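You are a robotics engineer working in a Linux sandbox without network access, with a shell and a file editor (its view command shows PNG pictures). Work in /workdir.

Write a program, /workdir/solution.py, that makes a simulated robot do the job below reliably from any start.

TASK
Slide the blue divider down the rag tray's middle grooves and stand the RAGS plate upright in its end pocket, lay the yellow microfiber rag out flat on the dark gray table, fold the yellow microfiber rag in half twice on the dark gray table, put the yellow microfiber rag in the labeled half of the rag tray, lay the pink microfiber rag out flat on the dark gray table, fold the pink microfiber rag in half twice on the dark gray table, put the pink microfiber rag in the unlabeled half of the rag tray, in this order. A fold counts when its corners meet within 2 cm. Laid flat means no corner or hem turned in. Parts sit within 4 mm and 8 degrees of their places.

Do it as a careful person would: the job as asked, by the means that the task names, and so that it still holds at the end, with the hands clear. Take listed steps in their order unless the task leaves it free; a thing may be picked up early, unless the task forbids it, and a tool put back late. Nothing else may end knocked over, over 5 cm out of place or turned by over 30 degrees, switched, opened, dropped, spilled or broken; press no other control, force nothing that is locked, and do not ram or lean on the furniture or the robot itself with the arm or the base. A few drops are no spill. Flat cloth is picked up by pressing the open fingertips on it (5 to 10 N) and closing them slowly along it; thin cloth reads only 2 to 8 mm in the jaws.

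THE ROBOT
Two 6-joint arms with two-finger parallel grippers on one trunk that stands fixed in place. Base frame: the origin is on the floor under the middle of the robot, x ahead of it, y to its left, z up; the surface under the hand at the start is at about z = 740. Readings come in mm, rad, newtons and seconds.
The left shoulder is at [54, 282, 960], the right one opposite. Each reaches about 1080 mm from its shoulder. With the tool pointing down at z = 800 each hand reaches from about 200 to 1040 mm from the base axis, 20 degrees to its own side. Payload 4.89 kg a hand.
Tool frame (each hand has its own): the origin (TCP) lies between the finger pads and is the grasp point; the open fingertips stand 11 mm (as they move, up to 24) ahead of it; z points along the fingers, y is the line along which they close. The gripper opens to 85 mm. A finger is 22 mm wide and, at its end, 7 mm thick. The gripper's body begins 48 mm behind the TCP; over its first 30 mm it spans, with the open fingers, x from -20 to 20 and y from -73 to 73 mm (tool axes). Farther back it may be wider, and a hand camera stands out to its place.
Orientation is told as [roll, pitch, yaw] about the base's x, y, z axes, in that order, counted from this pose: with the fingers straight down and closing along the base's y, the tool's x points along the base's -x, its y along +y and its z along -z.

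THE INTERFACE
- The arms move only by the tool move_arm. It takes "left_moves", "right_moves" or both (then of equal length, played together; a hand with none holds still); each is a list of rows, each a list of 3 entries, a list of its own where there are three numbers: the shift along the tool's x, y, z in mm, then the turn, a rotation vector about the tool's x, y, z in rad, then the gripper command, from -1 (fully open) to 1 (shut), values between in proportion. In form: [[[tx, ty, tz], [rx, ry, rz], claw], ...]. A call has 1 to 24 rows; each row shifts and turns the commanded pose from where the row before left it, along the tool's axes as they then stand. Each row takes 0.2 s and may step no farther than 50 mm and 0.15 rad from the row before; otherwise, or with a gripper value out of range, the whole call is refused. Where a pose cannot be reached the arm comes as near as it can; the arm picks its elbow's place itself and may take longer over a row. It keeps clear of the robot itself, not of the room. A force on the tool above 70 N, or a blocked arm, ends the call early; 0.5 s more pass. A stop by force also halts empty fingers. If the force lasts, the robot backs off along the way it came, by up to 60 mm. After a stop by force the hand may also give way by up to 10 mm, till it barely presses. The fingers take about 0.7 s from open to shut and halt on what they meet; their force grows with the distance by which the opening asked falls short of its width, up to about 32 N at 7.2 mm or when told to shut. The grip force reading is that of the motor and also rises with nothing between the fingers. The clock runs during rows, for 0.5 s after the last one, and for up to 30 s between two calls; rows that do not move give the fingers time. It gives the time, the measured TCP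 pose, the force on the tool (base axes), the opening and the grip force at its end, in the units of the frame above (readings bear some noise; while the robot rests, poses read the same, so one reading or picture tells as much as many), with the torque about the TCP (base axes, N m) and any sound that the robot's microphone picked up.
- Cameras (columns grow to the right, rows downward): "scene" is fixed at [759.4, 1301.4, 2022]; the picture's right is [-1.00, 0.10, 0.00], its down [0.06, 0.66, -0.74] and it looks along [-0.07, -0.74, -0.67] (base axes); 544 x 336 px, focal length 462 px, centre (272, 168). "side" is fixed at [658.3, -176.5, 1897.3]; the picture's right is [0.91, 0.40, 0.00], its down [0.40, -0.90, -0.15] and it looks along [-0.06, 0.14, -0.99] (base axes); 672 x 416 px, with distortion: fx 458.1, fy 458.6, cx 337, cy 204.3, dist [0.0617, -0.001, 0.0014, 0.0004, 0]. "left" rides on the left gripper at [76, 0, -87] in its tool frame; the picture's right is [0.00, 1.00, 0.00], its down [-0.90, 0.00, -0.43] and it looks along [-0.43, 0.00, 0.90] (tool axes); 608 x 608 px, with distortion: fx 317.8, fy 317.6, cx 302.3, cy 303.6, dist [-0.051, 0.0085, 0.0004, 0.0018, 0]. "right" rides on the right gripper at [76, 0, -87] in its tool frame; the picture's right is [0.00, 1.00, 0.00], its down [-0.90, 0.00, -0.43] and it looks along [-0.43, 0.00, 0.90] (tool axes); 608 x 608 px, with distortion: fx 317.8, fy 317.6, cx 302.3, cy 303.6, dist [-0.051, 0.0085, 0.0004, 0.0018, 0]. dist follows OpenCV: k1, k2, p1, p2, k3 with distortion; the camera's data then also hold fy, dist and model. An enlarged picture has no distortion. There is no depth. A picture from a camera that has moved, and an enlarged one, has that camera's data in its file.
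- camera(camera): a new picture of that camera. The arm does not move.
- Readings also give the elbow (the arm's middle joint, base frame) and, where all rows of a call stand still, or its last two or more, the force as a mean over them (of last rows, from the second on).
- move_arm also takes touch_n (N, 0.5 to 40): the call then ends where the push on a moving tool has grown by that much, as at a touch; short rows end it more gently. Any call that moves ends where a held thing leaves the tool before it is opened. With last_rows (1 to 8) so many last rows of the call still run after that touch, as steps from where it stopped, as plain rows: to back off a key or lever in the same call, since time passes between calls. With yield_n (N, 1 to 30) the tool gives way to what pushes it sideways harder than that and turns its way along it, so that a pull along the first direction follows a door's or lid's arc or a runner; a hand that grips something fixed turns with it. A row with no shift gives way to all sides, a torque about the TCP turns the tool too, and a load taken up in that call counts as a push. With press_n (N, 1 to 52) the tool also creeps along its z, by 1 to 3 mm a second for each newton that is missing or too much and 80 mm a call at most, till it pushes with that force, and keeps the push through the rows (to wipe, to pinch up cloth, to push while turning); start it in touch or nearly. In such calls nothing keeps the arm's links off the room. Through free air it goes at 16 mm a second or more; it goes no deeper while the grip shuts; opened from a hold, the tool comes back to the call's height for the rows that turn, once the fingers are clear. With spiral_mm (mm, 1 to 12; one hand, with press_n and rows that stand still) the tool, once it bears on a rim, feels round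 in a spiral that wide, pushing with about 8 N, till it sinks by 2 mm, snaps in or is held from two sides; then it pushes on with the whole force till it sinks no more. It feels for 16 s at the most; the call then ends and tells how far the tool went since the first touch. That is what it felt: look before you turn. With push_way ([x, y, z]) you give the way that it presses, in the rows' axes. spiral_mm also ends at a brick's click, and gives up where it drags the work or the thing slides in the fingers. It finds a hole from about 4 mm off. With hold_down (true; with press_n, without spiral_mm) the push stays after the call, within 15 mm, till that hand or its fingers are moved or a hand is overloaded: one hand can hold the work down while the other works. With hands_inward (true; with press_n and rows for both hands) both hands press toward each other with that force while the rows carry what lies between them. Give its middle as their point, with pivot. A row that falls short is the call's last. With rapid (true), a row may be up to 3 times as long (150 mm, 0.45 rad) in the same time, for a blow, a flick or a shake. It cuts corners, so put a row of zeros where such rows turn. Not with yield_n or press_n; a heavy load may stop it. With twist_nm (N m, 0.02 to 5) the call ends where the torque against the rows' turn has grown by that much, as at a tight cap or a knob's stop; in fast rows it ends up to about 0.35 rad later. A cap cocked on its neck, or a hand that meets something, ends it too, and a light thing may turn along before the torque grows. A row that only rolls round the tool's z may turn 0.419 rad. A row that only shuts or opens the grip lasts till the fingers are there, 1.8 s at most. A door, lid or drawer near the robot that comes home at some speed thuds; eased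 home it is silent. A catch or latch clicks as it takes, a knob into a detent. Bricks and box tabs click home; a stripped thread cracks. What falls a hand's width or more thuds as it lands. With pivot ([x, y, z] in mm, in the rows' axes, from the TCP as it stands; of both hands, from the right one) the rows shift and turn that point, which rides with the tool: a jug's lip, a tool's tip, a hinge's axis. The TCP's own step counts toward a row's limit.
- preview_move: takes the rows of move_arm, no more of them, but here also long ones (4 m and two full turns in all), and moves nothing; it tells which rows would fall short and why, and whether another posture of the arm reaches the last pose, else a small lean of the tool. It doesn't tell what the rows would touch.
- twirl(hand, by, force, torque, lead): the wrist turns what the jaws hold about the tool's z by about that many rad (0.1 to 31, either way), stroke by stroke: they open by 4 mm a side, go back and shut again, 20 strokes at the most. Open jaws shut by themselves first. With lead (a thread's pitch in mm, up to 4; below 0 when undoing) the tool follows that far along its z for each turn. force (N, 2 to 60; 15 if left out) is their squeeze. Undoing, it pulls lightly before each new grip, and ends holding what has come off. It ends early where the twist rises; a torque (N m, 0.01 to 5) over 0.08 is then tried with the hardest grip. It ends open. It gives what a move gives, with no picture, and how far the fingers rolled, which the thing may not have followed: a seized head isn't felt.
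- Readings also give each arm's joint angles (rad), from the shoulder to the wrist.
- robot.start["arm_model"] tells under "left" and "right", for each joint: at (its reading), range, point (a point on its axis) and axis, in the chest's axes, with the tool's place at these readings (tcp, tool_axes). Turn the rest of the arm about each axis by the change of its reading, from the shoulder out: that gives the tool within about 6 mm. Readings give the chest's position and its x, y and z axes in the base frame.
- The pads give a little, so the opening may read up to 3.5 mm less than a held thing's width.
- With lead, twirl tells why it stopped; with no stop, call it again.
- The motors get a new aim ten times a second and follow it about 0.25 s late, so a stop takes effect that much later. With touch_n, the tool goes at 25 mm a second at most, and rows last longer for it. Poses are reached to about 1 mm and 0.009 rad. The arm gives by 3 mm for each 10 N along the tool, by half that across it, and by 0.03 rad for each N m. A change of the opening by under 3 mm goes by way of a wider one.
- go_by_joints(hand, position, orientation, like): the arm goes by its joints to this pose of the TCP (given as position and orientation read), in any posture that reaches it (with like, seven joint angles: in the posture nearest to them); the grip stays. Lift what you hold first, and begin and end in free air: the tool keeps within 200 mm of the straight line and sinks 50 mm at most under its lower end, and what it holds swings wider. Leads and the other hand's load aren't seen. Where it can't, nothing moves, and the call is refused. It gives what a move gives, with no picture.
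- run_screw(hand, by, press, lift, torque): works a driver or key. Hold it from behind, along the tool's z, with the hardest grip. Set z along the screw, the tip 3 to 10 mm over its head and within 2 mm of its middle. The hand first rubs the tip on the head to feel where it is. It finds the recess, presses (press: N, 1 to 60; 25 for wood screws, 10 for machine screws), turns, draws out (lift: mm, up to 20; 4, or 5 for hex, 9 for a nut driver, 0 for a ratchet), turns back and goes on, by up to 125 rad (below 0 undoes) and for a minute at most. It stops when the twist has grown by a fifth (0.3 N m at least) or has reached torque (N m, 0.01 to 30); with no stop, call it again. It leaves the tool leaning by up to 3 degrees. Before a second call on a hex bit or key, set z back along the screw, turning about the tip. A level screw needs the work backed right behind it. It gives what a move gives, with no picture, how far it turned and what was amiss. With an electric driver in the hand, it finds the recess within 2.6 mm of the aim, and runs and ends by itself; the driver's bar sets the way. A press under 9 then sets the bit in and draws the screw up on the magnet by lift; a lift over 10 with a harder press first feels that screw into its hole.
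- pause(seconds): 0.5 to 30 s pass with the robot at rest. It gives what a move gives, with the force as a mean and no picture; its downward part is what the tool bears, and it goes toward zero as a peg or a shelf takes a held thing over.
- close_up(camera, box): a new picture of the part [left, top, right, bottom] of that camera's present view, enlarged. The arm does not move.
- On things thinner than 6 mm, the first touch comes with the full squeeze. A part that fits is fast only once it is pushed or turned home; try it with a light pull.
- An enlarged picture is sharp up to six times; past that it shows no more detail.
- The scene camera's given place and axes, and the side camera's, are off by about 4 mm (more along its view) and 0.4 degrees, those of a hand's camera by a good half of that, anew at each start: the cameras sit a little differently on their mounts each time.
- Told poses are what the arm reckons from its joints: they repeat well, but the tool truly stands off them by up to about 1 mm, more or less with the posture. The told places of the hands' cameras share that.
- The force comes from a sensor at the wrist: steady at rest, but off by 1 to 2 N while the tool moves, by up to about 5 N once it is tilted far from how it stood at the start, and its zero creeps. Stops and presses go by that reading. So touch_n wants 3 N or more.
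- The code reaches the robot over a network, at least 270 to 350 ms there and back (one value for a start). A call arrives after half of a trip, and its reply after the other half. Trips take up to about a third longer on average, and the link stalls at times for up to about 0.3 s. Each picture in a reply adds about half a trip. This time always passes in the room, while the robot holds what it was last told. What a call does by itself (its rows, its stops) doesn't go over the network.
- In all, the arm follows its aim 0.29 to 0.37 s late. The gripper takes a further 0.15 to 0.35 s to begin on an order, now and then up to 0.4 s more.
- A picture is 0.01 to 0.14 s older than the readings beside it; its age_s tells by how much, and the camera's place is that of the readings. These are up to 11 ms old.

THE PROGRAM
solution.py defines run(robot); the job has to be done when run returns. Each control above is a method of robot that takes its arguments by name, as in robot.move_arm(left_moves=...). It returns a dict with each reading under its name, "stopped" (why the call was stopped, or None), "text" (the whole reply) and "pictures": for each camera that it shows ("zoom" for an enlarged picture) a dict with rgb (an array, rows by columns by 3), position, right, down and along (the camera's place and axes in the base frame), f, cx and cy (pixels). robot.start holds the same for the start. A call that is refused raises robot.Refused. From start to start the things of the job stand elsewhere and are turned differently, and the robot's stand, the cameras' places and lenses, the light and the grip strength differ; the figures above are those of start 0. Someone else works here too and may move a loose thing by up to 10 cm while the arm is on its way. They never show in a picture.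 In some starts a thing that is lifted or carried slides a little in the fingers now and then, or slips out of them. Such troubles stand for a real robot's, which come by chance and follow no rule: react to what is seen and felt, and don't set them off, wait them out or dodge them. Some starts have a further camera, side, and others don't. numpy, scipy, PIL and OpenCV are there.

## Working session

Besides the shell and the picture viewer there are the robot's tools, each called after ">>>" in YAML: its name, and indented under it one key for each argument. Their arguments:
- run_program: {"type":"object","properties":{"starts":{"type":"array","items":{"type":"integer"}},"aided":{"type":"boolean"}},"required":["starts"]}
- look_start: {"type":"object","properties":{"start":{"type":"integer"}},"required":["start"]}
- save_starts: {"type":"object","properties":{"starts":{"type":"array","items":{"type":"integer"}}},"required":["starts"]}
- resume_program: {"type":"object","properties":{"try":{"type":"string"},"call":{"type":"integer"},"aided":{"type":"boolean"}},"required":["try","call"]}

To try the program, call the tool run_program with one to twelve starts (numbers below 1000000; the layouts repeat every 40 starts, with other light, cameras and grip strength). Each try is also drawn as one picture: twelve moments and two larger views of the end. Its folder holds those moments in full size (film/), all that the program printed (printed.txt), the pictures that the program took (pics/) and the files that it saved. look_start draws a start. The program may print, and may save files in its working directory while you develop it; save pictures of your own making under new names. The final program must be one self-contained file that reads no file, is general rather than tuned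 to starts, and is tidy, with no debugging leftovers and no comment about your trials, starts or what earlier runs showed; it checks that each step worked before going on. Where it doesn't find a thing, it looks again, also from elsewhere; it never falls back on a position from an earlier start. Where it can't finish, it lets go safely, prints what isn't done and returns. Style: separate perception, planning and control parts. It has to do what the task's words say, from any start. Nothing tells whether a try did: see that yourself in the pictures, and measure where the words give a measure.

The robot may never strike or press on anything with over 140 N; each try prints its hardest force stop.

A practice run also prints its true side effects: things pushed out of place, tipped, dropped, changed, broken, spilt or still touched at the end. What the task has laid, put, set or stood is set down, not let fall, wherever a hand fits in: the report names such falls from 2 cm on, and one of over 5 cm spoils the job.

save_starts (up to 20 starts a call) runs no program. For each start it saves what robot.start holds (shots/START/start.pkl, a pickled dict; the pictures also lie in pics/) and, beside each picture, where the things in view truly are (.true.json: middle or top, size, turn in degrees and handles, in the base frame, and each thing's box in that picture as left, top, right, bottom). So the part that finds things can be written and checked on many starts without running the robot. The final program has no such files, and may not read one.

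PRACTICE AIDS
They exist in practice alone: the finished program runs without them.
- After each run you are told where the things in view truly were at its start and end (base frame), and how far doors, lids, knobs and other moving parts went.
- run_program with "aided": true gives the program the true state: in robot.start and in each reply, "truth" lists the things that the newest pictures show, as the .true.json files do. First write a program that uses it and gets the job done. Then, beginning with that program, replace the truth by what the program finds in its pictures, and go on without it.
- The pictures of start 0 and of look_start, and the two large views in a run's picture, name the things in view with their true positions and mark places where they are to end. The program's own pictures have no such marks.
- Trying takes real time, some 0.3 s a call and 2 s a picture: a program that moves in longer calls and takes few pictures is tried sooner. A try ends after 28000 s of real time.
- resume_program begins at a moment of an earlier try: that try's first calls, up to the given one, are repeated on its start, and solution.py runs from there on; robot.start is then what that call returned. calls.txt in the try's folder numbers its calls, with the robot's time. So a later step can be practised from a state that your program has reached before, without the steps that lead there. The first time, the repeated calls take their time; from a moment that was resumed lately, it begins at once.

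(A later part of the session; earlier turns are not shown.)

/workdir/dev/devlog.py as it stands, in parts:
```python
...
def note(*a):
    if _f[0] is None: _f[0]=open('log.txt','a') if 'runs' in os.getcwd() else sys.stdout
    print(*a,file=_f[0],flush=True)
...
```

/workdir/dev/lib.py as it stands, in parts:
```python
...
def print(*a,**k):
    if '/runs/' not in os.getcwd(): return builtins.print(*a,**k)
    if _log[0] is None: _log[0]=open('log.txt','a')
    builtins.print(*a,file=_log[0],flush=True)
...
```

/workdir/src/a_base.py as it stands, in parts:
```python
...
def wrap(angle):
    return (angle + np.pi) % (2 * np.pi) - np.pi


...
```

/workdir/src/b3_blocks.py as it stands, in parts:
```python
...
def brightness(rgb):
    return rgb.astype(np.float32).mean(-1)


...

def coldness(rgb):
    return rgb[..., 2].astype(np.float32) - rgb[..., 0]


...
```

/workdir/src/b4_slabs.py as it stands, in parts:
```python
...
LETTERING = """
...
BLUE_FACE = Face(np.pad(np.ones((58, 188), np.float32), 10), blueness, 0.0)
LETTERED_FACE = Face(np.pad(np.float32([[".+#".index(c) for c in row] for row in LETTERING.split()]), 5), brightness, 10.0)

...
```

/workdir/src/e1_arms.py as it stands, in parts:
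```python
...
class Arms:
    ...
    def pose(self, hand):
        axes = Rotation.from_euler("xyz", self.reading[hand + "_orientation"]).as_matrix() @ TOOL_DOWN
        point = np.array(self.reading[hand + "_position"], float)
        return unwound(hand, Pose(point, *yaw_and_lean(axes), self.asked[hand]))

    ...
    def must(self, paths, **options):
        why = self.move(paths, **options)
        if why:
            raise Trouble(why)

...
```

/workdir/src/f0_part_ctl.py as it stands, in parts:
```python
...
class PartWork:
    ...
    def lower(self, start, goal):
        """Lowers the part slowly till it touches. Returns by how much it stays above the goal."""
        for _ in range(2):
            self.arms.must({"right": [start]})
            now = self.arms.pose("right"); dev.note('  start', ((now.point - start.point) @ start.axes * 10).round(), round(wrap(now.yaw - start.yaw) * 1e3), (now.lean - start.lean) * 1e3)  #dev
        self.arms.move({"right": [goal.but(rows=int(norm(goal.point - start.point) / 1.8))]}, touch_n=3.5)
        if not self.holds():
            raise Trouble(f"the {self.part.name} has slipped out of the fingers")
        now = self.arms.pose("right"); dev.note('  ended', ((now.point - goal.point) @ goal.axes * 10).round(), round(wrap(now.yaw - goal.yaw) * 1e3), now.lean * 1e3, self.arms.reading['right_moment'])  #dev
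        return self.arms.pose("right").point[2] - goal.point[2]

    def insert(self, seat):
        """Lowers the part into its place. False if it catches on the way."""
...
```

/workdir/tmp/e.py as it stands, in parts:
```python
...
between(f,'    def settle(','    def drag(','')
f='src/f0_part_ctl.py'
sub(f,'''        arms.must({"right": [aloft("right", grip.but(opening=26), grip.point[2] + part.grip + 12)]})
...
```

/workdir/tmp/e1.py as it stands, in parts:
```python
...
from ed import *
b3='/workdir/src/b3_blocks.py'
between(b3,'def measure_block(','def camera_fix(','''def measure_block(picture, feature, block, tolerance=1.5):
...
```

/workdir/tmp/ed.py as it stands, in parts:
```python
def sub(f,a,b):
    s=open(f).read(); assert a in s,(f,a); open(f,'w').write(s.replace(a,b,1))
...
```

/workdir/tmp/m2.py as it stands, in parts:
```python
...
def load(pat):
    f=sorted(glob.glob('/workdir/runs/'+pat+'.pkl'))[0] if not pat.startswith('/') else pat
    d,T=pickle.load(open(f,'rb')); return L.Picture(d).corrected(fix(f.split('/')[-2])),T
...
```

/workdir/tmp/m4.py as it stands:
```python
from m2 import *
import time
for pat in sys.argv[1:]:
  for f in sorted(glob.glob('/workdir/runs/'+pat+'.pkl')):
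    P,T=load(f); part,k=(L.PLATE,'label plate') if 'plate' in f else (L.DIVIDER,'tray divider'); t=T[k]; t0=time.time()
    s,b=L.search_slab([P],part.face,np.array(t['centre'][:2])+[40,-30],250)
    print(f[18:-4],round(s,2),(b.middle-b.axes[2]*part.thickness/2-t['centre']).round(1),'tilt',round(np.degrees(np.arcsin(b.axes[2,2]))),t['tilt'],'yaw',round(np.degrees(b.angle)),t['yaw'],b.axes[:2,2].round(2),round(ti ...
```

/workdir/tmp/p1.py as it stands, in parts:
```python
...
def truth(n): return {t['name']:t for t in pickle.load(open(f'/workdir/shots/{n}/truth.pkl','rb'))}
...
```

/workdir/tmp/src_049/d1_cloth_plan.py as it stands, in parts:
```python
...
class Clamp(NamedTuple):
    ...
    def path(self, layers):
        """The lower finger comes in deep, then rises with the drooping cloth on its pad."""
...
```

```bash
cd /workdir; python3 - <<'E'
import sys; sys.path.insert(0,'tmp')
from ed import *
sub('src/b3_blocks.py','''def coldness(rgb):''','''def light_strokes(rgb):
    """How much brighter thin lines are than what is round them, glare and all."""
    return cv2.morphologyEx(cv2.GaussianBlur(brightness(rgb), (0, 0), 0.6), cv2.MORPH_TOPHAT, np.ones((13, 13)))


def coldness(rgb):''')
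sub('src/b4_slabs.py','for row in LETTERING.split()]), 5), brightness, 10.0)','for row in LETTERING.split()]), 5), light_strokes, 10.0)')
sub('src/f0_part_ctl.py','''        for _ in range(2):
            self.arms.must({"right": [start]})
            now = self.arms.pose("right"); dev.note('  start', ((now.point - start.point) @ start.axes * 10).round(), round(wrap(now.yaw - start.yaw) * 1e3), (now.lean - start.lean) * 1e3)  #dev
''','''        self.arms.must({"right": [start]})
''')
E
cat tmp/ed.py; python3 build.py; cd tmp; python3 m4.py '050_start242/17*' '050_start245/3[46]*' '050_start240/20*' '040_start*/*drop_*plate' '050_start*/*close_plate' '050_start*/*search_plate' 2>&1 | cut -c1-170
```

```text
def sub(f,a,b):
    s=open(f).read(); assert a in s,(f,a); open(f,'w').write(s.replace(a,b,1))
def between(f,a,b,new):
    s=open(f).read(); i=s.index(a); j=s.index(b,i) if b else len(s); open(f,'w').write(s[:i]+new+s[j:])
2320 lines
start242/17_close_plate 0.95 [0.3 0.8 2.1] tilt 82 90 yaw 147 -33.0 [-0.15 -0.01] 2.0
start245/34_close_plate 0.98 [0.4 0.2 0.8] tilt 87 90 yaw 135 -45.0 [-0.05  0.01] 1.9
start245/36_close_plate 0.98 [0.4 0.4 0.9] tilt 87 90 yaw 135 -45.0 [-0.06 -0.01] 2.0
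start240/20_close_plate 0.99 [0.5 0.5 0.5] tilt 86 90 yaw -179 1.0 [-0.05  0.05] 2.0
start124/09_drop_wide_plate 0.98 [ 9.1 -0.4  3.2] tilt 86 90 yaw 82 83.0 [-0.06 -0.01] 1.9
start124/10_drop_plate 0.99 [ 6.4 -7.7  2.3] tilt 84 90 yaw 83 83.0 [ 0.  -0.1] 2.1
start124/11_drop_plate 0.99 [5.8 7.5 1.6] tilt 88 90 yaw 83 83.0 [-0.04  0.02] 2.0
start139/09_drop_wide_plate 0.94 [ 3.6 -3.1 12.4] tilt 83 90 yaw 91 -89.0 [-0.12  0.  ] 1.7
start139/10_drop_plate 0.97 [ 2.5 -0.3  3.8] tilt 82 90 yaw 91 -89.0 [-0.14  0.  ] 1.8
start139/11_drop_plate 0.97 [ 2.2 -0.2  2.6] tilt 84 90 yaw 91 -89.0 [-0.11  0.02] 1.9
start83/11_drop_wide_plate 0.97 [-0.9 -0.5  7.6] tilt 83 90 yaw 68 69.0 [-0.12 -0.04] 1.9
start83/12_drop_plate 0.99 [0.1 0.  2.8] tilt 86 90 yaw 69 69.0 [-0.07 -0.  ] 2.1
start83/13_drop_plate 0.99 [ 0.1 -0.2  2.4] tilt 86 90 yaw 69 69.0 [-0.04 -0.05] 2.0
start91/09_drop_wide_plate 0.66 [ 11.  179.5 -14.2] tilt 69 0 yaw 90 -5.0 [-0.24 -0.27] 1.8
start91/10_drop_plate 0.61 [  67.5 -181.7    0.7] tilt 58 0 yaw 82 -5.0 [ 0.35 -0.41] 2.0
start91/11_drop_plate 0.66 [  9.5 180.5  32.4] tilt 65 0 yaw 91 -5.0 [-0.   -0.42] 1.9
start98/10_drop_wide_plate 0.74 [14.9 44.5 97.8] tilt 26 0 yaw -84 -110.0 [-0.19  0.88] 1.9
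start98/11_drop_plate 0.69 [27.9 50.6 27.1] tilt 59 0 yaw -84 -110.0 [-0.36 -0.36] 1.7
start98/12_drop_plate 0.68 [29.4 48.1 14.1] tilt 48 0 yaw -79 -110.0 [-0.65 -0.16] 2.0
start240/20_close_plate 0.99 [0.5 0.5 0.5] tilt 86 90 yaw -179 1.0 [-0.05  0.05] 2.1
start240/23_close_plate 0.99 [-0.1 -0.1  0.2] tilt 86 90 yaw 180 0.0 [-0.05  0.05] 2.1
start240/26_close_plate 0.99 [0.3 0.3 0.6] tilt 86 90 yaw 180 0.0 [-0.06  0.04] 1.9
start240/33_close_plate 0.99 [ 0.4 -0.4  0.9] tilt 84 90 yaw 178 -2.0 [-0.07  0.07] 1.8
start242/17_close_plate 0.95 [0.3 0.8 2.1] tilt 82 90 yaw 147 -33.0 [-0.15 -0.01] 2.1
start242/21_close_plate 0.93 [0.1 0.5 2. ] tilt 80 90 yaw 147 -33.0 [-0.14  0.09] 2.1
start242/33_close_plate 0.95 [0.3 0.6 1.1] tilt 83 90 yaw 147 -33.0 [-0.11  0.03] 2.1
start242/37_close_plate 0.93 [0.4 0.5 1.2] tilt 82 90 yaw 147 -33.0 [-0.12  0.07] 1.9
start242/49_close_plate 0.95 [0.3 0.7 1.1] tilt 83 90 yaw 147 -33.0 [-0.12  0.04] 2.2
start242/53_close_plate 0.93 [0.1 0.5 0.8] tilt 81 90 yaw 147 -33.0 [-0.12  0.09] 2.1
start242/65_close_plate 0.95 [0.2 0.7 1.4] tilt 83 90 yaw 147 -33.0 [-0.12  0.01] 2.1
start242/69_close_plate 0.94 [0.1 0.3 1.5] tilt 80 90 yaw 147 -33.0 [-0.14  0.1 ] 2.1
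start242/76_close_plate 0.96 [0.2 0.6 1.4] tilt 83 90 yaw 147 -33.0 [-0.12 -0.01] 2.2
start242/80_close_plate 0.93 [0.3 0.2 1.4] tilt 81 90 yaw 147 -33.0 [-0.13  0.1 ] 2.2
start242/92_close_plate 0.96 [0.2 0.5 1.2] tilt 84 90 yaw 147 -33.0 [-0.11  0.01] 2.0
start242/96_close_plate 0.93 [0.2 0.2 1.3] tilt 81 90 yaw 147 -33.0 [-0.12  0.09] 2.1
start243/30_close_plate 0.99 [ 0.9 -0.9  2. ] tilt 88 90 yaw 0 0.0 [-0.03  0.01] 2.0
start243/32_close_plate 0.99 [ 1.5 -0.4  1. ] tilt 88 90 yaw -3 -2.0 [-0.02  0.03] 1.9
start243/38_close_plate 0.99 [1.3 0.5 0.5] tilt 86 90 yaw 91 92.0 [-0.05  0.04] 2.0
start245/104_close_plate 0.98 [0.5 0.1 1.1] tilt 87 90 yaw 135 -45.0 [-0.06 -0.01] 2.1
start245/106_close_plate 0.98 [ 0.4 -0.   0.7] tilt 87 90 yaw 135 -45.0 [-0.06  0.01] 1.9
start245/109_close_plate 0.97 [0.3 0.2 1.2] tilt 86 90 yaw 135 -45.0 [-0.07 -0.02] 1.9
start245/112_close_plate 0.98 [0.2 0.  0.6] tilt 86 90 yaw 135 -45.0 [-0.06  0.  ] 2.0
start245/117_close_plate 0.98 [0.4 0.2 1.4] tilt 86 90 yaw 134 -45.0 [-0.06 -0.03] 1.9
start245/119_close_plate 0.97 [0.5 0.1 0.8] tilt 86 90 yaw 135 -45.0 [-0.06 -0.  ] 1.8
start245/124_close_plate 0.98 [0.7 0.  0.5] tilt 86 90 yaw 135 -45.0 [-0.06  0.03] 2.0
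start245/34_close_plate 0.98 [0.4 0.2 0.8] tilt 87 90 yaw 135 -45.0 [-0.05  0.01] 2.0
start245/36_close_plate 0.98 [0.4 0.4 0.9] tilt 87 90 yaw 135 -45.0 [-0.06 -0.01] 2.0
start245/38_close_plate 0.98 [ 0.4 -0.   0.7] tilt 86 90 yaw 135 -45.0 [-0.06  0.02] 1.9
start245/41_close_plate 0.97 [0.4 0.1 0.8] tilt 86 90 yaw 135 -45.0 [-0.07  0.  ] 1.9
start245/44_close_plate 0.98 [0.4 0.  0.7] tilt 86 90 yaw 135 -45.0 [-0.07 -0.01] 1.9
start245/54_close_plate 0.98 [0.6 0.  1.1] tilt 87 90 yaw 134 -45.0 [-0.05 -0.02] 1.9
start245/56_close_plate 0.98 [ 0.6 -0.1  1. ] tilt 86 90 yaw 135 -45.0 [-0.07  0.  ] 2.0
start245/59_close_plate 0.98 [0.4 0.  1. ] tilt 86 90 yaw 135 -45.0 [-0.06 -0.01] 1.9
start245/62_close_plate 0.97 [0.6 0.2 0.7] tilt 87 90 yaw 134 -45.0 [-0.05 -0.01] 2.0
start245/71_close_plate 0.98 [0.4 0.1 1. ] tilt 87 90 yaw 134 -45.0 [-0.06 -0.01] 1.9
start245/73_close_plate 0.97 [0.7 0.2 0.9] tilt 86 90 yaw 135 -45.0 [-0.06 -0.  ] 2.1
start245/78_close_plate 0.98 [ 0.3 -0.1  0.5] tilt 86 90 yaw 135 -45.0 [-0.07  0.03] 2.0
start245/88_close_plate 0.98 [0.6 0.2 1.3] tilt 87 90 yaw 135 -45.0 [-0.06 -0.02] 1.9
start245/90_close_plate 0.98 [0.5 0.1 0.8] tilt 87 90 yaw 135 -45.0 [-0.05  0.  ] 2.0
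start245/95_close_plate 0.98 [ 0.4 -0.1  0.4] tilt 86 90 yaw 135 -45.0 [-0.07  0.02] 1.7
start240/19_search_plate 0.96 [0.2 1.7 6.4] tilt 79 90 yaw -177 1.0 [-0.17  0.08] 1.9
start240/22_search_plate 0.96 [-0.3  0.4  6. ] tilt 80 90 yaw -180 0.0 [-0.16  0.09] 1.8
start240/25_search_plate 0.95 [0.1 1.1 8.5] tilt 79 90 yaw -179 0.0 [-0.18  0.04] 1.8
start240/28_search_plate 0.96 [-0.   0.7  7.3] tilt 80 90 yaw 179 -2.0 [-0.17  0.03] 1.9
start240/29_search_plate 0.9 [-0.3  2.7  3.6] tilt 86 90 yaw 179 -2.0 [-0.04  0.05] 1.9
start240/30_search_plate 0.57 [128.3 177.6  12.1] tilt 39 90 yaw 84 -2.0 [ 0.16 -0.76] 1.7
start240/31_search_plate 0.5 [ 200.5 -253.     1.5] tilt 90 90 yaw 0 -2.0 [0. 0.] 1.5
start240/32_search_plate 0.82 [ 5.9  9.6 17.8] tilt 82 90 yaw -179 -2.0 [-0.09  0.12] 1.8
start240/35_search_plate 0.41 [272.1 150.5  23.3] tilt 83 90 yaw -7 2.0 [-0.02 -0.12] 1.5
start240/36_search_plate 0.9 [0.3 5.4 5.7] tilt 86 90 yaw -176 2.0 [-0.05  0.05] 1.9
start240/37_search_plate 0.64 [ 124.6   -9.7 -236.8] tilt 56 90 yaw -96 2.0 [-0.2   0.53] 1.8
start240/38_search_plate 0.5 [ 200.5 -253.     1.5] tilt 90 90 yaw 0 2.0 [0. 0.] 1.5
start240/39_search_plate 0.91 [ 5.   9.3 15.2] tilt 84 90 yaw -175 2.0 [-0.1   0.04] 1.6
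start240/40_search_plate 0.5 [ 200.5 -253.     1.5] tilt 90 90 yaw 0 2.0 [0. 0.] 1.2
start240/41_search_plate 0.66 [106.4 252.9  72.7] tilt 61 90 yaw 94 2.0 [ 0.28 -0.39] 1.5
start240/49_search_plate 0.5 [-88.4 -18.9  36.4] tilt 44 90 yaw -44 2.0 [ 0.   -0.72] 1.3
start240/50_search_plate 0.91 [-0.1  5.4  6. ] tilt 86 90 yaw -176 2.0 [-0.06  0.04] 1.7
start240/51_search_plate 0.4 [126.8 188.1  10.3] tilt 45 90 yaw 87 2.0 [ 0.01 -0.71] 1.5
start240/52_search_plate 0.5 [ 200.5 -253.     1.5] tilt 90 90 yaw 0 2.0 [0. 0.] 1.0
start240/53_search_plate 0.88 [1.1 1.4 1.4] tilt 89 90 yaw -177 2.0 [-0.01  0.02] 1.3
start240/54_search_plate 0.5 [ 200.5 -253.     1.5] tilt 90 90 yaw 0 2.0 [0. 0.] 1.3
start240/55_search_plate 0.56 [135.1 183.1  10.1] tilt 45 90 yaw 87 2.0 [ 0.03 -0.71] 1.3
start242/15_search_plate 0.89 [-0.5 -0.3 12.5] tilt 69 90 yaw 145 -33.0 [-0.2 -0.3] 1.7
start242/16_search_plate 0.9 [-0.6 -0.5  1.9] tilt 49 90 yaw 156 -33.0 [-0.49  0.43] 1.7
start242/18_search_plate 0.63 [ 14.1 104.  -86.4] tilt 82 90 yaw 58 -33.0 [-0.13 -0.01] 1.7
start242/19_search_plate 0.5 [ 200.5 -253.    -2.5] tilt 90 90 yaw 0 -33.0 [0. 0.] 1.3
start242/20_search_plate 0.95 [1.3 2.4 8.6] tilt 84 90 yaw 149 -33.0 [-0.1   0.02] 1.7
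start242/22_search_plate 0.5 [ 200.5 -253.    -2.5] tilt 90 90 yaw 0 -33.0 [0. 0.] 1.3
start242/23_search_plate 0.61 [162.3 140.2  81.8] tilt 17 90 yaw 59 -33.0 [-0.07 -0.95] 1.6
start242/31_search_plate 0.56 [ 334.1   27.7 -215.6] tilt 51 90 yaw -102 -33.0 [-0.47 -0.43] 1.7
start242/32_search_plate 0.9 [-0.5 -1.3  0. ] tilt 50 90 yaw 156 -33.0 [-0.48  0.43] 2.0
start242/34_search_plate 0.61 [ 16.5 116.7 -72.7] tilt 71 90 yaw 64 -33.0 [0.27 0.2 ] 2.0
start242/35_search_plate 0.5 [ 200.5 -253.    -2.5] tilt 90 90 yaw 0 -33.0 [0. 0.] 1.5
start242/36_search_plate 0.95 [1.2 2.5 8.8] tilt 84 90 yaw 149 -33.0 [-0.1   0.03] 2.0
start242/38_search_plate 0.5 [ 200.5 -253.    -2.5] tilt 90 90 yaw 0 -33.0 [0. 0.] 1.5
start242/39_search_plate 0.6 [139.2 170.9 112.7] tilt 21 90 yaw 83 -33.0 [ 0.28 -0.89] 1.9
start242/47_search_plate 0.63 [236.5 272.7 112.4] tilt 37 90 yaw -71 -33.0 [-0.74 -0.3 ] 1.9
start242/48_search_plate 0.9 [-0.6 -1.2 -0.3] tilt 51 90 yaw 156 -33.0 [-0.48  0.42] 1.9
start242/50_search_plate 0.62 [ 19.2 174.9  18.4] tilt 74 90 yaw 61 -33.0 [0.01 0.27] 1.9
start242/51_search_plate 0.5 [ 200.5 -253.    -2.5] tilt 90 90 yaw 0 -33.0 [0. 0.] 1.6
start242/52_search_plate 0.95 [1.  2.4 8.3] tilt 84 90 yaw 149 -33.0 [-0.1   0.03] 1.9
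start242/54_search_plate 0.5 [ 200.5 -253.    -2.5] tilt 90 90 yaw 0 -33.0 [0. 0.] 1.4
start242/55_search_plate 0.61 [111.7 218.4 150.7] tilt 56 90 yaw 32 -33.0 [-0.42 -0.37] 1.8
start242/63_search_plate 0.56 [301.6 152.9 -60.2] tilt -27 90 yaw -69 -33.0 [-0.77  0.44] 1.8
start242/64_search_plate 0.9 [-0.5 -0.7  1.1] tilt 49 90 yaw 156 -33.0 [-0.49  0.44] 2.0
start242/66_search_plate 0.63 [ 18.4 170.6  10.9] tilt 64 90 yaw 64 -33.0 [0.22 0.38] 2.0
start242/67_search_plate 0.5 [ 200.5 -253.    -2.5] tilt 90 90 yaw 0 -33.0 [0. 0.] 1.5
start242/68_search_plate 0.95 [0.8 2.  6.5] tilt 86 90 yaw 148 -33.0 [-0.07  0.03] 1.9
start242/70_search_plate 0.5 [ 200.5 -253.    -2.5] tilt 90 90 yaw 0 -33.0 [0. 0.] 1.5
start242/71_search_plate 0.63 [153.2 150.7  89.6] tilt 46 90 yaw 107 -33.0 [ 0.49 -0.48] 1.9
start242/74_search_plate 0.29 [257.3 181.7  30.7] tilt 30 90 yaw 88 -33.0 [ 0.19 -0.84] 1.7
start242/75_search_plate 0.9 [-0.4 -0.9  0.6] tilt 50 90 yaw 156 -33.0 [-0.48  0.43] 1.7
start242/77_search_plate 0.63 [ 15.9 123.7 -59.6] tilt 74 90 yaw 63 -33.0 [0.2  0.19] 2.1
start242/78_search_plate 0.5 [ 200.5 -253.    -2.5] tilt 90 90 yaw 0 -33.0 [0. 0.] 1.6
start242/79_search_plate 0.95 [0.9 2.4 8.7] tilt 83 90 yaw 149 -33.0 [-0.11  0.04] 1.9
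start242/81_search_plate 0.5 [ 200.5 -253.    -2.5] tilt 90 90 yaw 0 -33.0 [0. 0.] 1.5
start242/82_search_plate 0.61 [ 93.3 244.8 174.7] tilt 72 90 yaw 82 -33.0 [ 0.27 -0.14] 1.8
start242/90_search_plate 0.39 [261.  210.8  17.6] tilt 55 90 yaw -94 -33.0 [-0.56  0.15] 1.8
start242/91_search_plate 0.9 [-0.4 -1.2 -0.6] tilt 51 90 yaw 156 -33.0 [-0.47  0.42] 2.0
start242/93_search_plate 0.64 [190.6  87.8  38. ] tilt 63 90 yaw 70 -33.0 [ 0.17 -0.43] 2.0
start242/94_search_plate 0.5 [ 200.5 -253.    -2.5] tilt 90 90 yaw 0 -33.0 [0. 0.] 1.5
start242/95_search_plate 0.95 [1.2 2.2 7.7] tilt 84 90 yaw 148 -33.0 [-0.09  0.04] 2.1
start242/97_search_plate 0.5 [ 200.5 -253.    -2.5] tilt 90 90 yaw 0 -33.0 [0. 0.] 1.6
start242/98_search_plate 0.6 [148.3 166.9 101. ] tilt 57 90 yaw 88 -33.0 [ 0.33 -0.44] 1.9
start243/29_search_plate 0.91 [ 0.5 -2.9  2.5] tilt 86 90 yaw 0 0.0 [-0.02  0.07] 1.9
start243/31_search_plate 0.96 [ 1.1 -1.5  4.4] tilt 81 90 yaw -1 -2.0 [-0.11  0.11] 1.9
start243/34_search_plate 0.41 [ 328.4 -189.7   99.8] tilt -19 90 yaw 171 92.0 [-0.23 -0.92] 1.8
start243/35_search_plate 0.78 [-30.5  56.8 -78.7] tilt 11 90 yaw 73 92.0 [0.66 0.73] 1.8
start243/36_search_plate 0.67 [284.  -44.5  11. ] tilt 43 90 yaw -77 92.0 [-0.58  0.46] 1.9
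start243/37_search_plate 0.93 [ -4.6 -19.6 -26.7] tilt 83 90 yaw 93 92.0 [-0.1  -0.09] 2.0
start245/102_search_plate 0.65 [180.1  93.   48.4] tilt 38 90 yaw -106 -45.0 [0.74 0.27] 2.0
start245/103_search_plate 0.95 [ 0.3 -0.   5.7] tilt 69 90 yaw 135 -45.0 [-0.35  0.03] 2.1
start245/105_search_plate 0.94 [ 0.   0.5 -1.2] tilt 88 90 yaw 135 -45.0 [-0.02  0.02] 1.9
start245/107_search_plate 0.67 [199.6 195.1  -8.6] tilt 44 90 yaw -89 -45.0 [-0.04  0.71] 1.9
start245/108_search_plate 0.93 [1.2 0.  3.1] tilt 88 90 yaw 134 -45.0 [-0.01 -0.04] 2.0
start245/110_search_plate 0.53 [194.5 188.6 -43.1] tilt 18 90 yaw 23 -45.0 [ 0.44 -0.84] 1.8
start245/111_search_plate 0.9 [-5.7  3.3  4.3] tilt 89 90 yaw 134 -45.0 [-0.01  0.01] 1.9
start245/115_search_plate 0.67 [204.4 153.9  22.4] tilt 63 90 yaw 86 -45.0 [-0.4   0.21] 2.1
start245/116_search_plate 0.95 [-0.1  0.6  7.5] tilt 69 90 yaw 135 -45.0 [-0.36 -0.01] 2.0
start245/118_search_plate 0.94 [0.3 2.  0.5] tilt 89 90 yaw 135 -45.0 [-0.01  0.02] 1.9
start245/120_search_plate 0.66 [200.8 201.3  -9.5] tilt 34 90 yaw -89 -45.0 [-0.07  0.83] 1.9
start245/121_search_plate 0.92 [-0.8 -0.5 -1.8] tilt 65 90 yaw 132 -45.0 [0.24 0.35] 2.0
start245/122_search_plate 0.54 [197.5 208.2 -50.1] tilt 28 90 yaw -141 -45.0 [-0.54  0.7 ] 1.7
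start245/123_search_plate 0.9 [-5.6  2.7  3.7] tilt 89 90 yaw 134 -45.0 [-0.01  0.02] 2.1
start245/33_search_plate 0.98 [ 0.3 -0.8  1.8] tilt 88 90 yaw 134 -45.0 [ 0.01 -0.03] 2.0
start245/35_search_plate 0.95 [0.  0.4 5.5] tilt 70 90 yaw 135 -45.0 [-0.35  0.02] 2.2
start245/37_search_plate 0.94 [-0.   0.9 -0.6] tilt 88 90 yaw 135 -45.0 [-0.01  0.02] 2.0
start245/39_search_plate 0.67 [195.1 200.   -3.8] tilt 79 90 yaw -91 -45.0 [0.01 0.19] 1.9
start245/40_search_plate 0.92 [-1.2 -0.5 -3.6] tilt 67 90 yaw 132 -45.0 [0.22 0.32] 2.0
start245/42_search_plate 0.66 [186.7 266.3  37.6] tilt 27 90 yaw -61 -45.0 [-0.61 -0.65] 1.8
start245/43_search_plate 0.91 [-5.6  3.   4.6] tilt 90 90 yaw 134 -45.0 [-0.01  0.  ] 1.9
start245/52_search_plate 0.43 [178.9  67.3 -16.3] tilt 59 90 yaw 177 -45.0 [-0.03  0.52] 1.8
start245/53_search_plate 0.95 [0.2 0.4 7.1] tilt 68 90 yaw 135 -45.0 [-0.37  0.04] 2.0
start245/55_search_plate 0.94 [0.3 1.4 0.2] tilt 89 90 yaw 135 -45.0 [-0.01  0.01] 1.8
start245/57_search_plate 0.67 [185.5 269.4  52.2] tilt 71 90 yaw 80 -45.0 [-0.33  0.01] 1.7
start245/58_search_plate 0.93 [-1.1 -0.6 -3.6] tilt 68 90 yaw 132 -45.0 [0.21 0.31] 2.0
start245/60_search_plate 0.55 [ 274.2 -104.9 -368.5] tilt 13 90 yaw -149 -45.0 [-0.54  0.81] 1.6
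start245/61_search_plate 0.9 [-6.2  3.7  5.3] tilt 89 90 yaw 134 -45.0 [-0.01  0.01] 1.9
start245/69_search_plate 0.67 [212.4 163.  -16.2] tilt 67 90 yaw 94 -45.0 [ 0.38 -0.06] 2.0
start245/70_search_plate 0.95 [0.1 0.6 6.2] tilt 70 90 yaw 135 -45.0 [-0.35  0.  ] 2.0
start245/72_search_plate 0.94 [0.3 1.8 0.7] tilt 89 90 yaw 135 -45.0 [-0.01  0.01] 1.9
start245/74_search_plate 0.66 [199.4 198.5  -9. ] tilt 44 90 yaw -90 -45.0 [-0.04  0.71] 1.8
start245/75_search_plate 0.92 [ 1.1 -0.2  2.9] tilt 87 90 yaw 134 -45.0 [-0.   -0.05] 1.8
start245/76_search_plate 0.61 [ 261.7   10.1 -250.1] tilt -6 90 yaw -98 -45.0 [-0.74  0.67] 1.7
start245/77_search_plate 0.9 [-6.3  3.7  4.8] tilt 89 90 yaw 134 -45.0 [-0.    0.02] 1.9
start245/86_search_plate 0.45 [181.2  75.9  10.6] tilt 64 90 yaw 168 -45.0 [ 0.43 -0.09] 1.9
start245/87_search_plate 0.95 [0.2 0.2 6.8] tilt 69 90 yaw 135 -45.0 [-0.36  0.04] 2.0
start245/89_search_plate 0.94 [0.2 1.7 0.4] tilt 89 90 yaw 135 -45.0 [-0.01  0.01] 1.9
start245/91_search_plate 0.66 [200.4 198.   -9.4] tilt 45 90 yaw -89 -45.0 [-0.05  0.71] 1.8
start245/92_search_plate 0.93 [1.1 0.  1.8] tilt 88 90 yaw 134 -45.0 [ 0.01 -0.03] 1.9
start245/93_search_plate 0.61 [ 243.7   75.2 -183.6] tilt -1 90 yaw -106 -45.0 [-0.72  0.69] 1.8
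start245/94_search_plate 0.9 [-6.7  5.2  6.8] tilt 90 90 yaw 134 -45.0 [0. 0.] 2.0
```

```bash
cd /workdir; ls -d tmp/src_*; cat src/d1_cloth_plan.py; cat dev/devlog.py | head -150; cat dev/res.sh
```

```text
tmp/src_029
tmp/src_034
tmp/src_037
tmp/src_040
tmp/src_043
tmp/src_044
tmp/src_048
tmp/src_049


# ---------------------------------------------------------------- planning: gripping cloth

OVERHANG = 22.0
GRIP_INSET = 27.0
EDGE_OFFSET = np.array([36.0, 24.0])
CORNER_OFFSET = np.array([19.0, 19.0])


class Clamp(NamedTuple):
    """Cloth that juts out over the table's edge is taken from below and above, which leaves no crease.

    The fingers meet at `tips`, by `bite` within the hem. The wrist leans toward the robot by `slant` as they do,
    and toward it by `last_slant` (below zero: away) where they let go; all along it leans left by `splay`."""
    tips: np.ndarray
    bite: float
    yaw: float
    splay: float
    slant: float
    last_slant: float

    @property
    def cost(self):
        """Splayed fingers wrinkle the cloth most."""
        return 2 * abs(self.splay) + (0.7 - self.slant) + 0.5 * (self.last_slant + 0.2)

    def pose(self, xy, height, slant, opening=0.0, rows=1):
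        """The pose with the end of the near finger's pad over xy, at this height."""
        pose = Pose(np.zeros(3), *tipped(self.yaw, LEFT * self.splay, -AHEAD * slant), opening, rows)
        closing = np.array([np.cos(slant), 0, np.sin(slant)])
        return pose._replace(point=at_height(xy, TABLE_Z + height) + closing * opening / 2 - pose.tips)

    def path(self, layers):
        """The lower finger comes in deep, then rises with the drooping cloth on its pad."""
        under, top = -self.bite * np.cos(self.slant), 4 + 9 * abs(np.sin(self.splay))
        deep = max(under - 20, top + 3 + 4 * layers - 84 * np.sin(self.slant))
        rows = ((self.bite + 16, 30, 84, 1), (self.bite + 16, deep, 84, 1), (5, deep, 84, 1),
                (5, max(-1.3 * (self.bite - 3), deep + 2), 82, 2),
                (4 + self.bite * (1 - np.sin(self.slant)), max(under, deep + 8), 76, 3), (5, top - 2, 52, 3),
                (0, top, 36 + 2 * layers, 1), (0, top, 2 + 2 * layers, 5), (0, top, 0, 2))
        return [self.pose(self.tips - AHEAD * out, height, self.slant, opening, count)
                for out, height, opening, count in rows]

    def turn_over(self, xy, sideways):
        """Lets go at xy of an end that has been drawn away from the robot: the near finger wipes it flat."""
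        low, slant = 7 + 10 * abs(np.sin(self.splay)), self.last_slant
        level = max(slant, 0.0)
        rows = ((0, 7, slant, 0, 1), (0, 6, slant, 12, 2), (2, 3, level, 26, 2), (self.bite + 8, 0, level, 26, 4),
                (self.bite + 8, 60, level, 26, 1))
        return [self.pose(xy + (AHEAD + LEFT * sideways) * out, low + up, *how) for out, up, *how in rows]

    def slip_out(self, xy, layers):
        """Lets go at xy, over so many layers, of an end that points to the robot: the lower finger slips from under it."""
        low = 6 + 2 * layers + 9 * abs(np.sin(self.splay))
        held = self.pose(xy, low + 3, self.slant)
        rows = ((self.bite + 6, 0, 30, 6), (self.bite + 12, 2, 34, 1), (self.bite + 12, 60, 34, 1))
        return [held, held.but(opening=10)] + [self.pose(xy - AHEAD * back, low + up, self.slant, *how) for back, up, *how in rows]

    def lift(self, length):
        """Peels the cloth off the table till this length of it hangs from the fingers."""
        return [self.pose(self.tips + AHEAD * 0.6 * length * (1 - np.cos(t)), 4 + length * np.sin(t),
                          self.slant * (1 - t / (np.pi / 2))) for t in np.linspace(0, np.pi / 2, 5)[1:]]


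def clamp_choices(hand, tips, bite, blocks, then):
    """For each splay, the most level clamp that the arm can follow through.

    then(hand, clamp) gives the paths that come after it."""
    for splay in (0.0, 0.1 * SIDE[hand], -0.15, -0.3, -0.45, 0.8 * SIDE[hand]):
        for yaw in SIDE[hand] * np.array([-np.pi / 2, np.pi / 2]):
            clamps = (Clamp(tips, bite, yaw, splay, slant, 0.0) for slant in np.arange(0.7, 0.39, -0.05))
            first = next((c for c in clamps if followable(hand, c.path(1), blocks)), None)
            clamps = (first._replace(last_slant=slant) for slant in np.arange(-0.2, 0.45, 0.1) if first)
            clamp = next((c for c in clamps if followable(hand, c.path(1)[-1:] + sum(then(hand, c), []), blocks)), None)
            if clamp:
                yield clamp
                break


def plan_clamps(grips, blocks, then):
    """A clamp for each hand's grip (tips, bite), such that the arms keep clear of each other; or None."""
    choices = [clamp_choices(hand, *grip, blocks, then) for hand, grip in grips.items()]
    for chosen in sorted(itertools.product(*choices), key=lambda pair: sum(clamp.cost for clamp in pair)):
        clamps = dict(zip(grips, chosen))
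        paths = [[{h: pose} for pose in c.path(1) + sum(then(h, c), [])] for h, c in clamps.items()]
        if len(grips) == 1 or all(clearance({**a, **b}) > 8 for a, b in zip(*paths)):
            return clamps
    return None


def straightening(side, x, y, offset):
    """For each hand, how a fingertip moves a corner of the side till it faces the robot at this x: from, to, twist."""
    span = min(RAG_SIDE, len(side.points) + 40 * (side.first.trust + side.second.trust) - 6)
    moves = {}
    for hand, corner, inward in zip(HANDS, (side.first, side.second), side.inward):
        within = offset * [1, -SIDE[hand]]
        twist = wrap(heading(np.sign(within)) - heading(inward))
        moves[hand] = corner.point + turned(within, -twist), np.array([x, y + SIDE[hand] * span / 2]) + within, twist
    return moves


def plan_draw(moves, blocks):
    """Paths for a fingertip of each hand that make these moves; or None."""
    options = []
    for hand in HANDS:
        start, goal, twist = moves[hand]
        paths = [[held_at(hand, start + (goal - start) * [share ** 2, share], 6, yaw - twist * (1 - share),
                          LEFT * SIDE[hand] * splay * (1 - share)) for share in (0, 0.35, 0.7, 1)]
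                 for splay in (0.0, 0.2, 0.4) for yaw in (0.0, -SIDE[hand] * np.pi / 2, SIDE[hand] * np.pi / 2)]
        options.append([path for path in paths if followable(hand, path, blocks)])
    for pair in sorted(itertools.product(*options), key=lambda pair: sum(norm(path[0].lean) for path in pair)):
        rows = [[path[0].raised(70) for path in pair], *zip(*pair)]
        if all(clearance(dict(zip(HANDS, poses))) > 12 for poses in rows):
            return dict(zip(HANDS, pair))
    return None


def plan_brush(corner, inward, depth, blocks):
    """A hand and its path just over the cloth and out over a corner, which turns a flap back; or None."""
    for hand in HANDS if inward[1] < 0 else HANDS[::-1]:
        for yaw in both_ways(inward):
            path = [standing_at(hand, corner + inward * at, yaw, 0).raised(height - 6)
                    for at, height in ((depth, 60), (depth, 4.5), (-14, 4), (-14, 60))]
            if followable(hand, path, blocks):
                return hand, path
    return None
import os,re,time,pickle,cv2,sys,numpy as np
n=int((re.findall(r'start(\d+)',os.getcwd()) or [0])[0]); live='runs/' in os.getcwd()
var=n//40; opt={}; seen={}; truth={}; _f=[None]; count=[0]; robot=None
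np.set_printoptions(precision=1,suppress=True,linewidth=200)
def note(*a):
    if _f[0] is None: _f[0]=open('log.txt','a') if 'runs' in os.getcwd() else sys.stdout
    print(*a,file=_f[0],flush=True)
def moved(arms,paths,rows,why,options):
    r=arms.reading; f=sys._getframe(2)
    while f.f_code.co_name in('move','must','go','rise'): f=f.f_back
    ex=[l for l in r['text'].split('\n') if not re.match(r'(left_|right_|chest|clock|left joints|right joints|stops so far|hardest press)',l)]
    note(f"[{r['clock']:.1f} #{robot.calls}] {f.f_code.co_name}:{f.f_lineno} n={rows}",*options,*[f"{h[0]} {np.round(r[h+'_position']).astype(int).tolist()} F{r[h+'_ft_force']} w{r[h+'_gripper_width']}" for h in paths],*[e[:170] for e in ex])
class Spy:
    def __init__(s,r):
        global robot
        s.r=r; s.start=r.start; s.Refused=r.Refused; s.calls=0; robot=s; truth.update({t['name']:t for t in r.start.get('truth',[])})
    def __getattr__(s,k):
        def call(**kw):
            s.calls+=1; out=getattr(s.r,k)(**kw); truth.update({t['name']:t for t in out.get('truth',[])})
            if out.get('pictures'): s.pic=list(out['pictures'].values())[0]
            return out
        return call
def keep(name,colour=None):
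    if not live: return
    count[0]+=1; nm=f'{count[0]:02d}_{name}'
    pickle.dump((robot.pic,dict(truth)),open(nm+'.pkl','wb')); cv2.imwrite(nm+'.jpg',robot.pic['rgb'][...,::-1])
    t=truth.get(f'{colour} microfiber rag')
    if t:
        oc=seen[name]=np.array(t['own_corners']); d=np.linalg.norm(oc[:,None]-oc[None],axis=-1)
        note('TOP',n,nm,t['lies_open'],int(t['top_z']),str(oc.astype(int).tolist()).replace(' ',''),'sides',[int(d[i,i-1]) for i in range(4)],'max',int(d.max()))
    else: note('TOP',n,nm)
def snap(arms,name,colour='yellow',hands=('left','right')):
    p=np.mean([arms.pose(h).point for h in hands],0); P=arms.look.__func__.__globals__['Picture']
    sc=P((robot.start if 'scene' in robot.start.get('pictures',{}) else scene_start())['pictures']['scene']); arms.look('scene',sc.box_round([p+d for d in([0,0,30],[0,0,-170],[120,0,0],[-120,0,0],[0,140,-80],[0,-140,-80])])); keep(name,colour)
def layout(): return {t['name']:t for t in pickle.load(open(f'/workdir/shots/{n%40}/truth.pkl','rb'))}
def ticket(name='/workdir/tmp/ticket'):
    import fcntl
    with open(name,'r+') as f:
        fcntl.flock(f,fcntl.LOCK_EX); k=int(f.read() or 0); f.seek(0); f.write(str(k+1)); f.truncate()
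    return k
def scene_start(): return pickle.load(open(f'/workdir/shots/{n%40}/start.pkl','rb'))
def corners(colour='yellow'): return np.array(truth[f'{colour} microfiber rag']['own_corners'])
def result(*a):
    if live:
        with open('../../tmp/results.txt','a') as f: print(os.path.basename(os.getcwd()),*a,file=f)

def cached(run,name):
    import glob
    return pickle.load(open(glob.glob(f'/workdir/runs/{run}/*_{name}.pkl')[0],'rb'))
def spread(c): return int(np.linalg.norm(c[:,None]-c[None],axis=-1).max())
def rel(c): return str((c-c.mean(0)).round().astype(int).tolist()).replace(' ','')

def caller(): return sys._getframe(2).f_code.co_name.replace('_','')[:10]

def pairs(c):
    c=c.astype(float); d=lambda i,j:np.linalg.norm((c[i]-c[j])[:2]); i=min((1,2,3),key=lambda j:d(0,j)); out=[]
    for a,b in sorted([(0,i),tuple(k for k in (1,2,3) if k!=i)],key=lambda p:c[p[0],1]):
        a,b=(a,b) if c[a,2]>c[b,2] else (b,a); out.append((c[a]-c[b]).astype(int).tolist())
    return str(out).replace(' ','')
def stack(c):
    c=c[np.argsort(c[:,2])]; return str((c[1:]-c[0]).astype(int).tolist()).replace(' ','')+f' xy{spread(c[:,:2])}/{spread(c)}'
def has(W): return f'{W.colour} microfiber rag' in truth
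def flat(W): result(W.colour[0].upper(),'flat',(corners(W.colour)[:,2]-740).astype(int) if has(W) else '',int(W.arms.reading['clock']))
def folded(W,layers):
    if has(W): result(f'F{layers}',(pairs if layers==1 else stack)(corners(W.colour)),W.loose or '')
def stowed(W,reach,off): result('TRAY',stack(corners(W.colour)).split()[-1] if has(W) else '',int(reach),off.round())
def laid(W): result('laid',stack(corners(W.colour)).split()[-1] if has(W) else '')
def mishap(W): pass
def in_hand(arms,part):
    t=truth.get('label plate' if part.name=='plate' else 'tray divider'); p=arms.pose('right')
    return t and ((np.array(t['centre'])-p.point)@p.axes).round(1)
#!/bin/bash
sort -s -k1,1 /workdir/tmp/results.txt | sed 's/^[0-9]*_start//; s/np.float64//g; s/array//g' | awk '{k=$1; $1=""; if(k!=p){printf "\n%s:",k; p=k}; printf "%s;",$0}' | cut -c1-${1:-600}; echo
```

```bash
cd /workdir; grep -n -B12 -A6 "clamp_in_turn.*press_n.*\(force\|stopped\)" runs/048_start176/log.txt | cut -c1-260 | head -60; cat src/c_kin.py | sed -n 1,151p | grep -n "def \|class " 
```

```text
94-flat? [126.2 326.  126.2 326. ] [  9.9 101.6  63.7  25.2] 0.256 0.68
95-draw 1.31 290 [  16.1 -286.1] 9 9 -0.06 True True 0
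96-clamps [454.1, 205.18, 25.0, -1.57, 0.0, 0.65, -0.2] [454.1, -25.18, 25.0, 1.57, 0.0, 0.7, -0.2]
97-[183.9 #89] drag:1295 n=8 l [542, 195, 841] F[0.3, -0.2, -0.2] w0.0 r [551, -32, 842] F[0.2, 0.0, 0.1] w0.0
98-[185.3 #90] drag:1296 n=2 l [542, 195, 771] F[0.4, -1.3, 4.6] w0.0 r [551, -32, 770] F[0.8, 0.3, 0.6] w0.0
99-[187.3 #91] drag:1297 n=5 press_n l [542, 194, 771] F[0.1, -1.2, 5.5] w0.0 r [551, -32, 764] F[-0.6, -0.5, 5.6] w0.0
100-[189.8 #92] drag:1299 n=6 press_n l [466, 208, 769] F[1.4, -0.9, 5.4] w0.0 r [465, -28, 764] F[3.5, 0.6, 5.4] w0.0
101-[191.1 #93] clamp_in_turn:1738 n=2 press_n hold_down r [465, -27, 764] F[2.2, -0.5, 6.2] w0.0
102-[192.5 #94] clamp_in_turn:1739 n=2 l [465, 208, 817] F[0.5, -1.4, -0.5] w0.0
103-[195.1 #95] clamp:1726 n=8 l [440, 205, 805] F[-0.2, -0.8, 0.4] w84.8
104-[199.5 #96] clamp:1727 n=21 l [449, 205, 769] F[-0.5, -1.2, -0.2] w11.1 stopped in row 18 (left hand): the held thing left the tool; the commanded pose is now the measured one
105-[203.3 #97] clamp:1729 n=14 l [440, 205, 805] F[-1.0, -1.5, -0.6] w82.1
106:[204.7 #98] clamp_in_turn:1741 n=6 press_n r [477, -28, 764] F[0.4, 0.2, 2.6] w0.0 stopped in row 3 (right hand): the force on the tool passed its limit at 70 N (the readings are from after the stop); the commanded pose is now the measured one
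107-[206.1 #99] clamp_in_turn:1742 n=2 r [476, -28, 834] F[0.2, 0.1, 0.1] w0.0
108-[208.8 #100] view:1633 n=8 l [616, 90, 1044] F[-0.3, -0.4, 0.1] w85.3 r [480, -429, 1001] F[0.9, 0.6, 0.3] w85.3
109-[211.1 #102] view:1633 n=4 l [501, 121, 1045] F[0.5, -1.0, -0.3] w85.3 r [480, -430, 1001] F[0.9, -0.1, 0.6] w85.3
110-TOP 176 16_layflat_Y 0.26 781 [[574,188,748],[481,242,741],[446,236,741],[441,-34,747]] sides [258, 107, 35, 270] max 278
111-flat? [136.8 313.4 136.8 313.4] [13.1 97.9 59.2  9.6] 0.27 0.62
112-[214.6 #105] drag:1295 n=5 l [511, 140, 828] F[0.3, -0.3, 0.8] w85.3 r [480, -430, 999] F[0.6, 0.0, 0.9] w85.3
10:class Posture(NamedTuple):
17:def posture(hand, pose):
39:def hand_balls(pose):
49:def clearance(poses):
55:def unwound(hand, pose):
62:def within_reach(hand, pose):
71:def clear_of(blocks, hand, pose):
76:def reaching(hand, make, sideways=None, most=0.75):
90:def steps(starts, paths, length=45.0, angle=0.135):
104:def passable(starts, paths, gap=8.0):
113:def untwisted(hand, path):
118:def followable(hand, path, blocks=()):
125:def rest_pose(hand, others=()):
131:def aloft(hand, pose, z=TRAVEL_Z, shift=UPRIGHT):
137:def ways_through_air(starts, goals):
143:    def apart(poses, by):
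```

```bash
cd /workdir; python3 - <<'E'
import pickle
for t in pickle.load(open('shots/16/truth.pkl','rb')): print(t['name'],t.get('centre'),t.get('yaw'),t.get('size'))
E
grep -c "held thing left" runs/048_start*/log.txt; grep -h "held thing left" runs/04[48]_start*/log.txt | awk '{print $3}' | sort | uniq -c; sed -n 39,151p src/c_kin.py
```

```text
rag tray [664.0, -301.0, 765.0] 10.0 [196.0, 393.0, 50.0]
tray divider [913.0, -196.0, 775.0] -99.0 [188.0, 4.0, 58.0]
label plate [869.0, -189.0, 775.0] -99.0 [70.0, 5.0, 58.0]
yellow microfiber rag [602.0, 165.0, 760.0] None None
dark gray table None -90.0 [1210.0, 578.0]
labeled half of the rag tray None 10.0 [186.0, 180.0]
pink microfiber rag [823.0, 214.0, 763.0] None None
unlabeled half of the rag tray None 10.0 [186.0, 180.0]
runs/048_start163/log.txt:6
runs/048_start174/log.txt:4
runs/048_start176/log.txt:5
runs/048_start201/log.txt:6
runs/048_start202/log.txt:2
runs/048_start204/log.txt:10
runs/048_start209/log.txt:0
runs/048_start210/log.txt:8
runs/048_start215/log.txt:3
runs/048_start217/log.txt:5
runs/048_start218/log.txt:1
runs/048_start219/log.txt:9
      1 clamp:1727
      3 drag:1299
      1 look_from:1290
     35 rub:1254
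     53 rub:1304
      1 stopped
def hand_balls(pose):
    """The gripper and its camera as balls (x, y, z, radius)."""
    half = pose.opening / 2
    balls = np.array([[0, s * y, z, r] for s in (1, -1) for y, z, r in (
        (half + 3, tip_reach(pose.opening) - 12, 12), (half + 12, -20, 17), (34 + 0.4 * half, -60, 24))]
        + [[0, 0, -100, 44], [0, 0, -150, 48], [0, 0, -195, 50], [76, 0, -95, 34]], float)
    balls[:, :3] = pose.point + balls[:, :3] @ pose.axes.T
    return balls


def clearance(poses):
    """The gap between the two arms."""
    a, b = (np.vstack([hand_balls(poses[h]), posture(h, poses[h]).links]) for h in HANDS)
    return (norm(a[:, None, :3] - b[None, :, :3]) - a[:, None, 3] - b[None, :, 3]).min()


def unwound(hand, pose):
    """The same pose with the yaw that the wrist reaches without passing its stop."""
    arm = posture(hand, pose)
    yaw = SIDE[hand] * (arm.roll - arm.swivel)
    return pose._replace(yaw=yaw + wrap(pose.yaw - yaw))


def within_reach(hand, pose):
    arm = posture(hand, pose)
    wrist, joint = arm.links[:2, :3]
    cramped = (UPPER_ARM + FOREARM - arm.spare_reach < (160 if joint[2] > 905 else 178)
               or norm(wrist[:2] - ARM_BASE[hand][:2]) < 170)
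    on_trunk = arm.links[1:4, 0].min() < 235 and joint[2] < 865
    return arm.spare_reach > 14 and abs(arm.roll) < WRIST_RANGE and not cramped and not on_trunk


def clear_of(blocks, hand, pose):
    balls = np.vstack([hand_balls(pose), posture(hand, pose).links])
    return all((block.distance(balls[:, :3]) > balls[:, 3]).all() for block in blocks)


def reaching(hand, make, sideways=None, most=0.75):
    """make(lean) with the least lean toward the arm's base that brings it in reach.

    With sideways, the wrist leans only along that line."""
    way = unit(ARM_BASE[hand][:2] - make(UPRIGHT).point[:2])
    if sideways is not None:
        way = sideways * np.sign(sideways @ way)
    for amount in np.arange(0, most, 0.05):
        pose = make(way * amount)
        if posture(hand, pose).spare_reach > 20:
            break
    return pose


def steps(starts, paths, length=45.0, angle=0.135):
    """Cuts paths (hand: poses, played together) into rows of at most this length and angle."""
    now = dict(starts)
    for goals in itertools.zip_longest(*paths.values()):
        goals = {h: now[h].but() if g is None else unwound(h, g) for h, g in zip(paths, goals)}
        count = int(np.ceil(max(
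            max(g.rows, norm(g.point - now[h].point) / length,
                np.hypot(g.yaw - now[h].yaw, norm(g.lean - now[h].lean)) / angle)
            for h, g in goals.items())))
        for row in range(1, count + 1):
            yield {**now, **{h: now[h].toward(g, row / count) for h, g in goals.items()}}
        now.update(goals)


def passable(starts, paths, gap=8.0):
    """Whether the arms reach all along these paths and keep clear of each other."""
    if not all(within_reach(h, pose) for h, path in paths.items() for pose in path[1:]):
        return False
    gap = min(gap, clearance(starts) - 1)
    return all(clearance(row) > gap and all(abs(posture(h, row[h]).roll) < WRIST_RANGE + 0.05 for h in paths)
               for row in steps(starts, paths, 60, 0.4))


def untwisted(hand, path):
    """Whether the wrist can follow the path's yaws without a turn the long way round."""
    return np.ptp([unwound(hand, pose).yaw - pose.yaw for pose in path]) < 0.1


def followable(hand, path, blocks=()):
    return untwisted(hand, path) and all(within_reach(hand, pose) and clear_of(blocks, hand, pose) for pose in path)


TRAVEL_Z = 860.0


def rest_pose(hand, others=()):
    """Where an idle hand waits, well aside of these poses of the other one."""
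    aside = max([430.0, *(SIDE[hand] * pose.point[1] + 350 for pose in others)])
    return Pose(np.array([480.0, SIDE[hand] * aside, 1000.0]))


def aloft(hand, pose, z=TRAVEL_Z, shift=UPRIGHT):
    """The pose, shifted and raised to z at least, and leant as far as it takes to stay in reach."""
    moved = pose.but(point=pose.point + at_height(shift, 0)).above(z)
    return reaching(hand, lambda more: moved.but(lean=pose.lean + more))


def ways_through_air(starts, goals):
    """Paths to the goals, the shortest first: straight, with the hands drawn apart to turn, by way of rest."""
    rise = {h: aloft(h, starts[h], np.clip(goals[h].point[2], TRAVEL_Z - 30, TRAVEL_Z)) for h in goals}
    over = {h: aloft(h, goals[h], TRAVEL_Z - 30) for h in goals}
    yield {h: [rise[h], over[h], goals[h]] for h in goals}

    def apart(poses, by):
        left, right = (poses.get(h, starts[h]).point[:2] for h in HANDS)
        return {h: aloft(h, poses[h], shift=unit(left - right) * SIDE[h] * by) for h in goals}

    for by in (50, 110):
        first, second = apart(rise, by), apart(over, by)
        yield {h: [rise[h], first[h], second[h], over[h], goals[h]] for h in goals}
    first, second = apart(rise, 40), apart(over, 40)
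    yield {h: [rise[h], first[h], rest_pose(h).but(opening=goals[h].opening), second[h], goals[h]] for h in goals}
```

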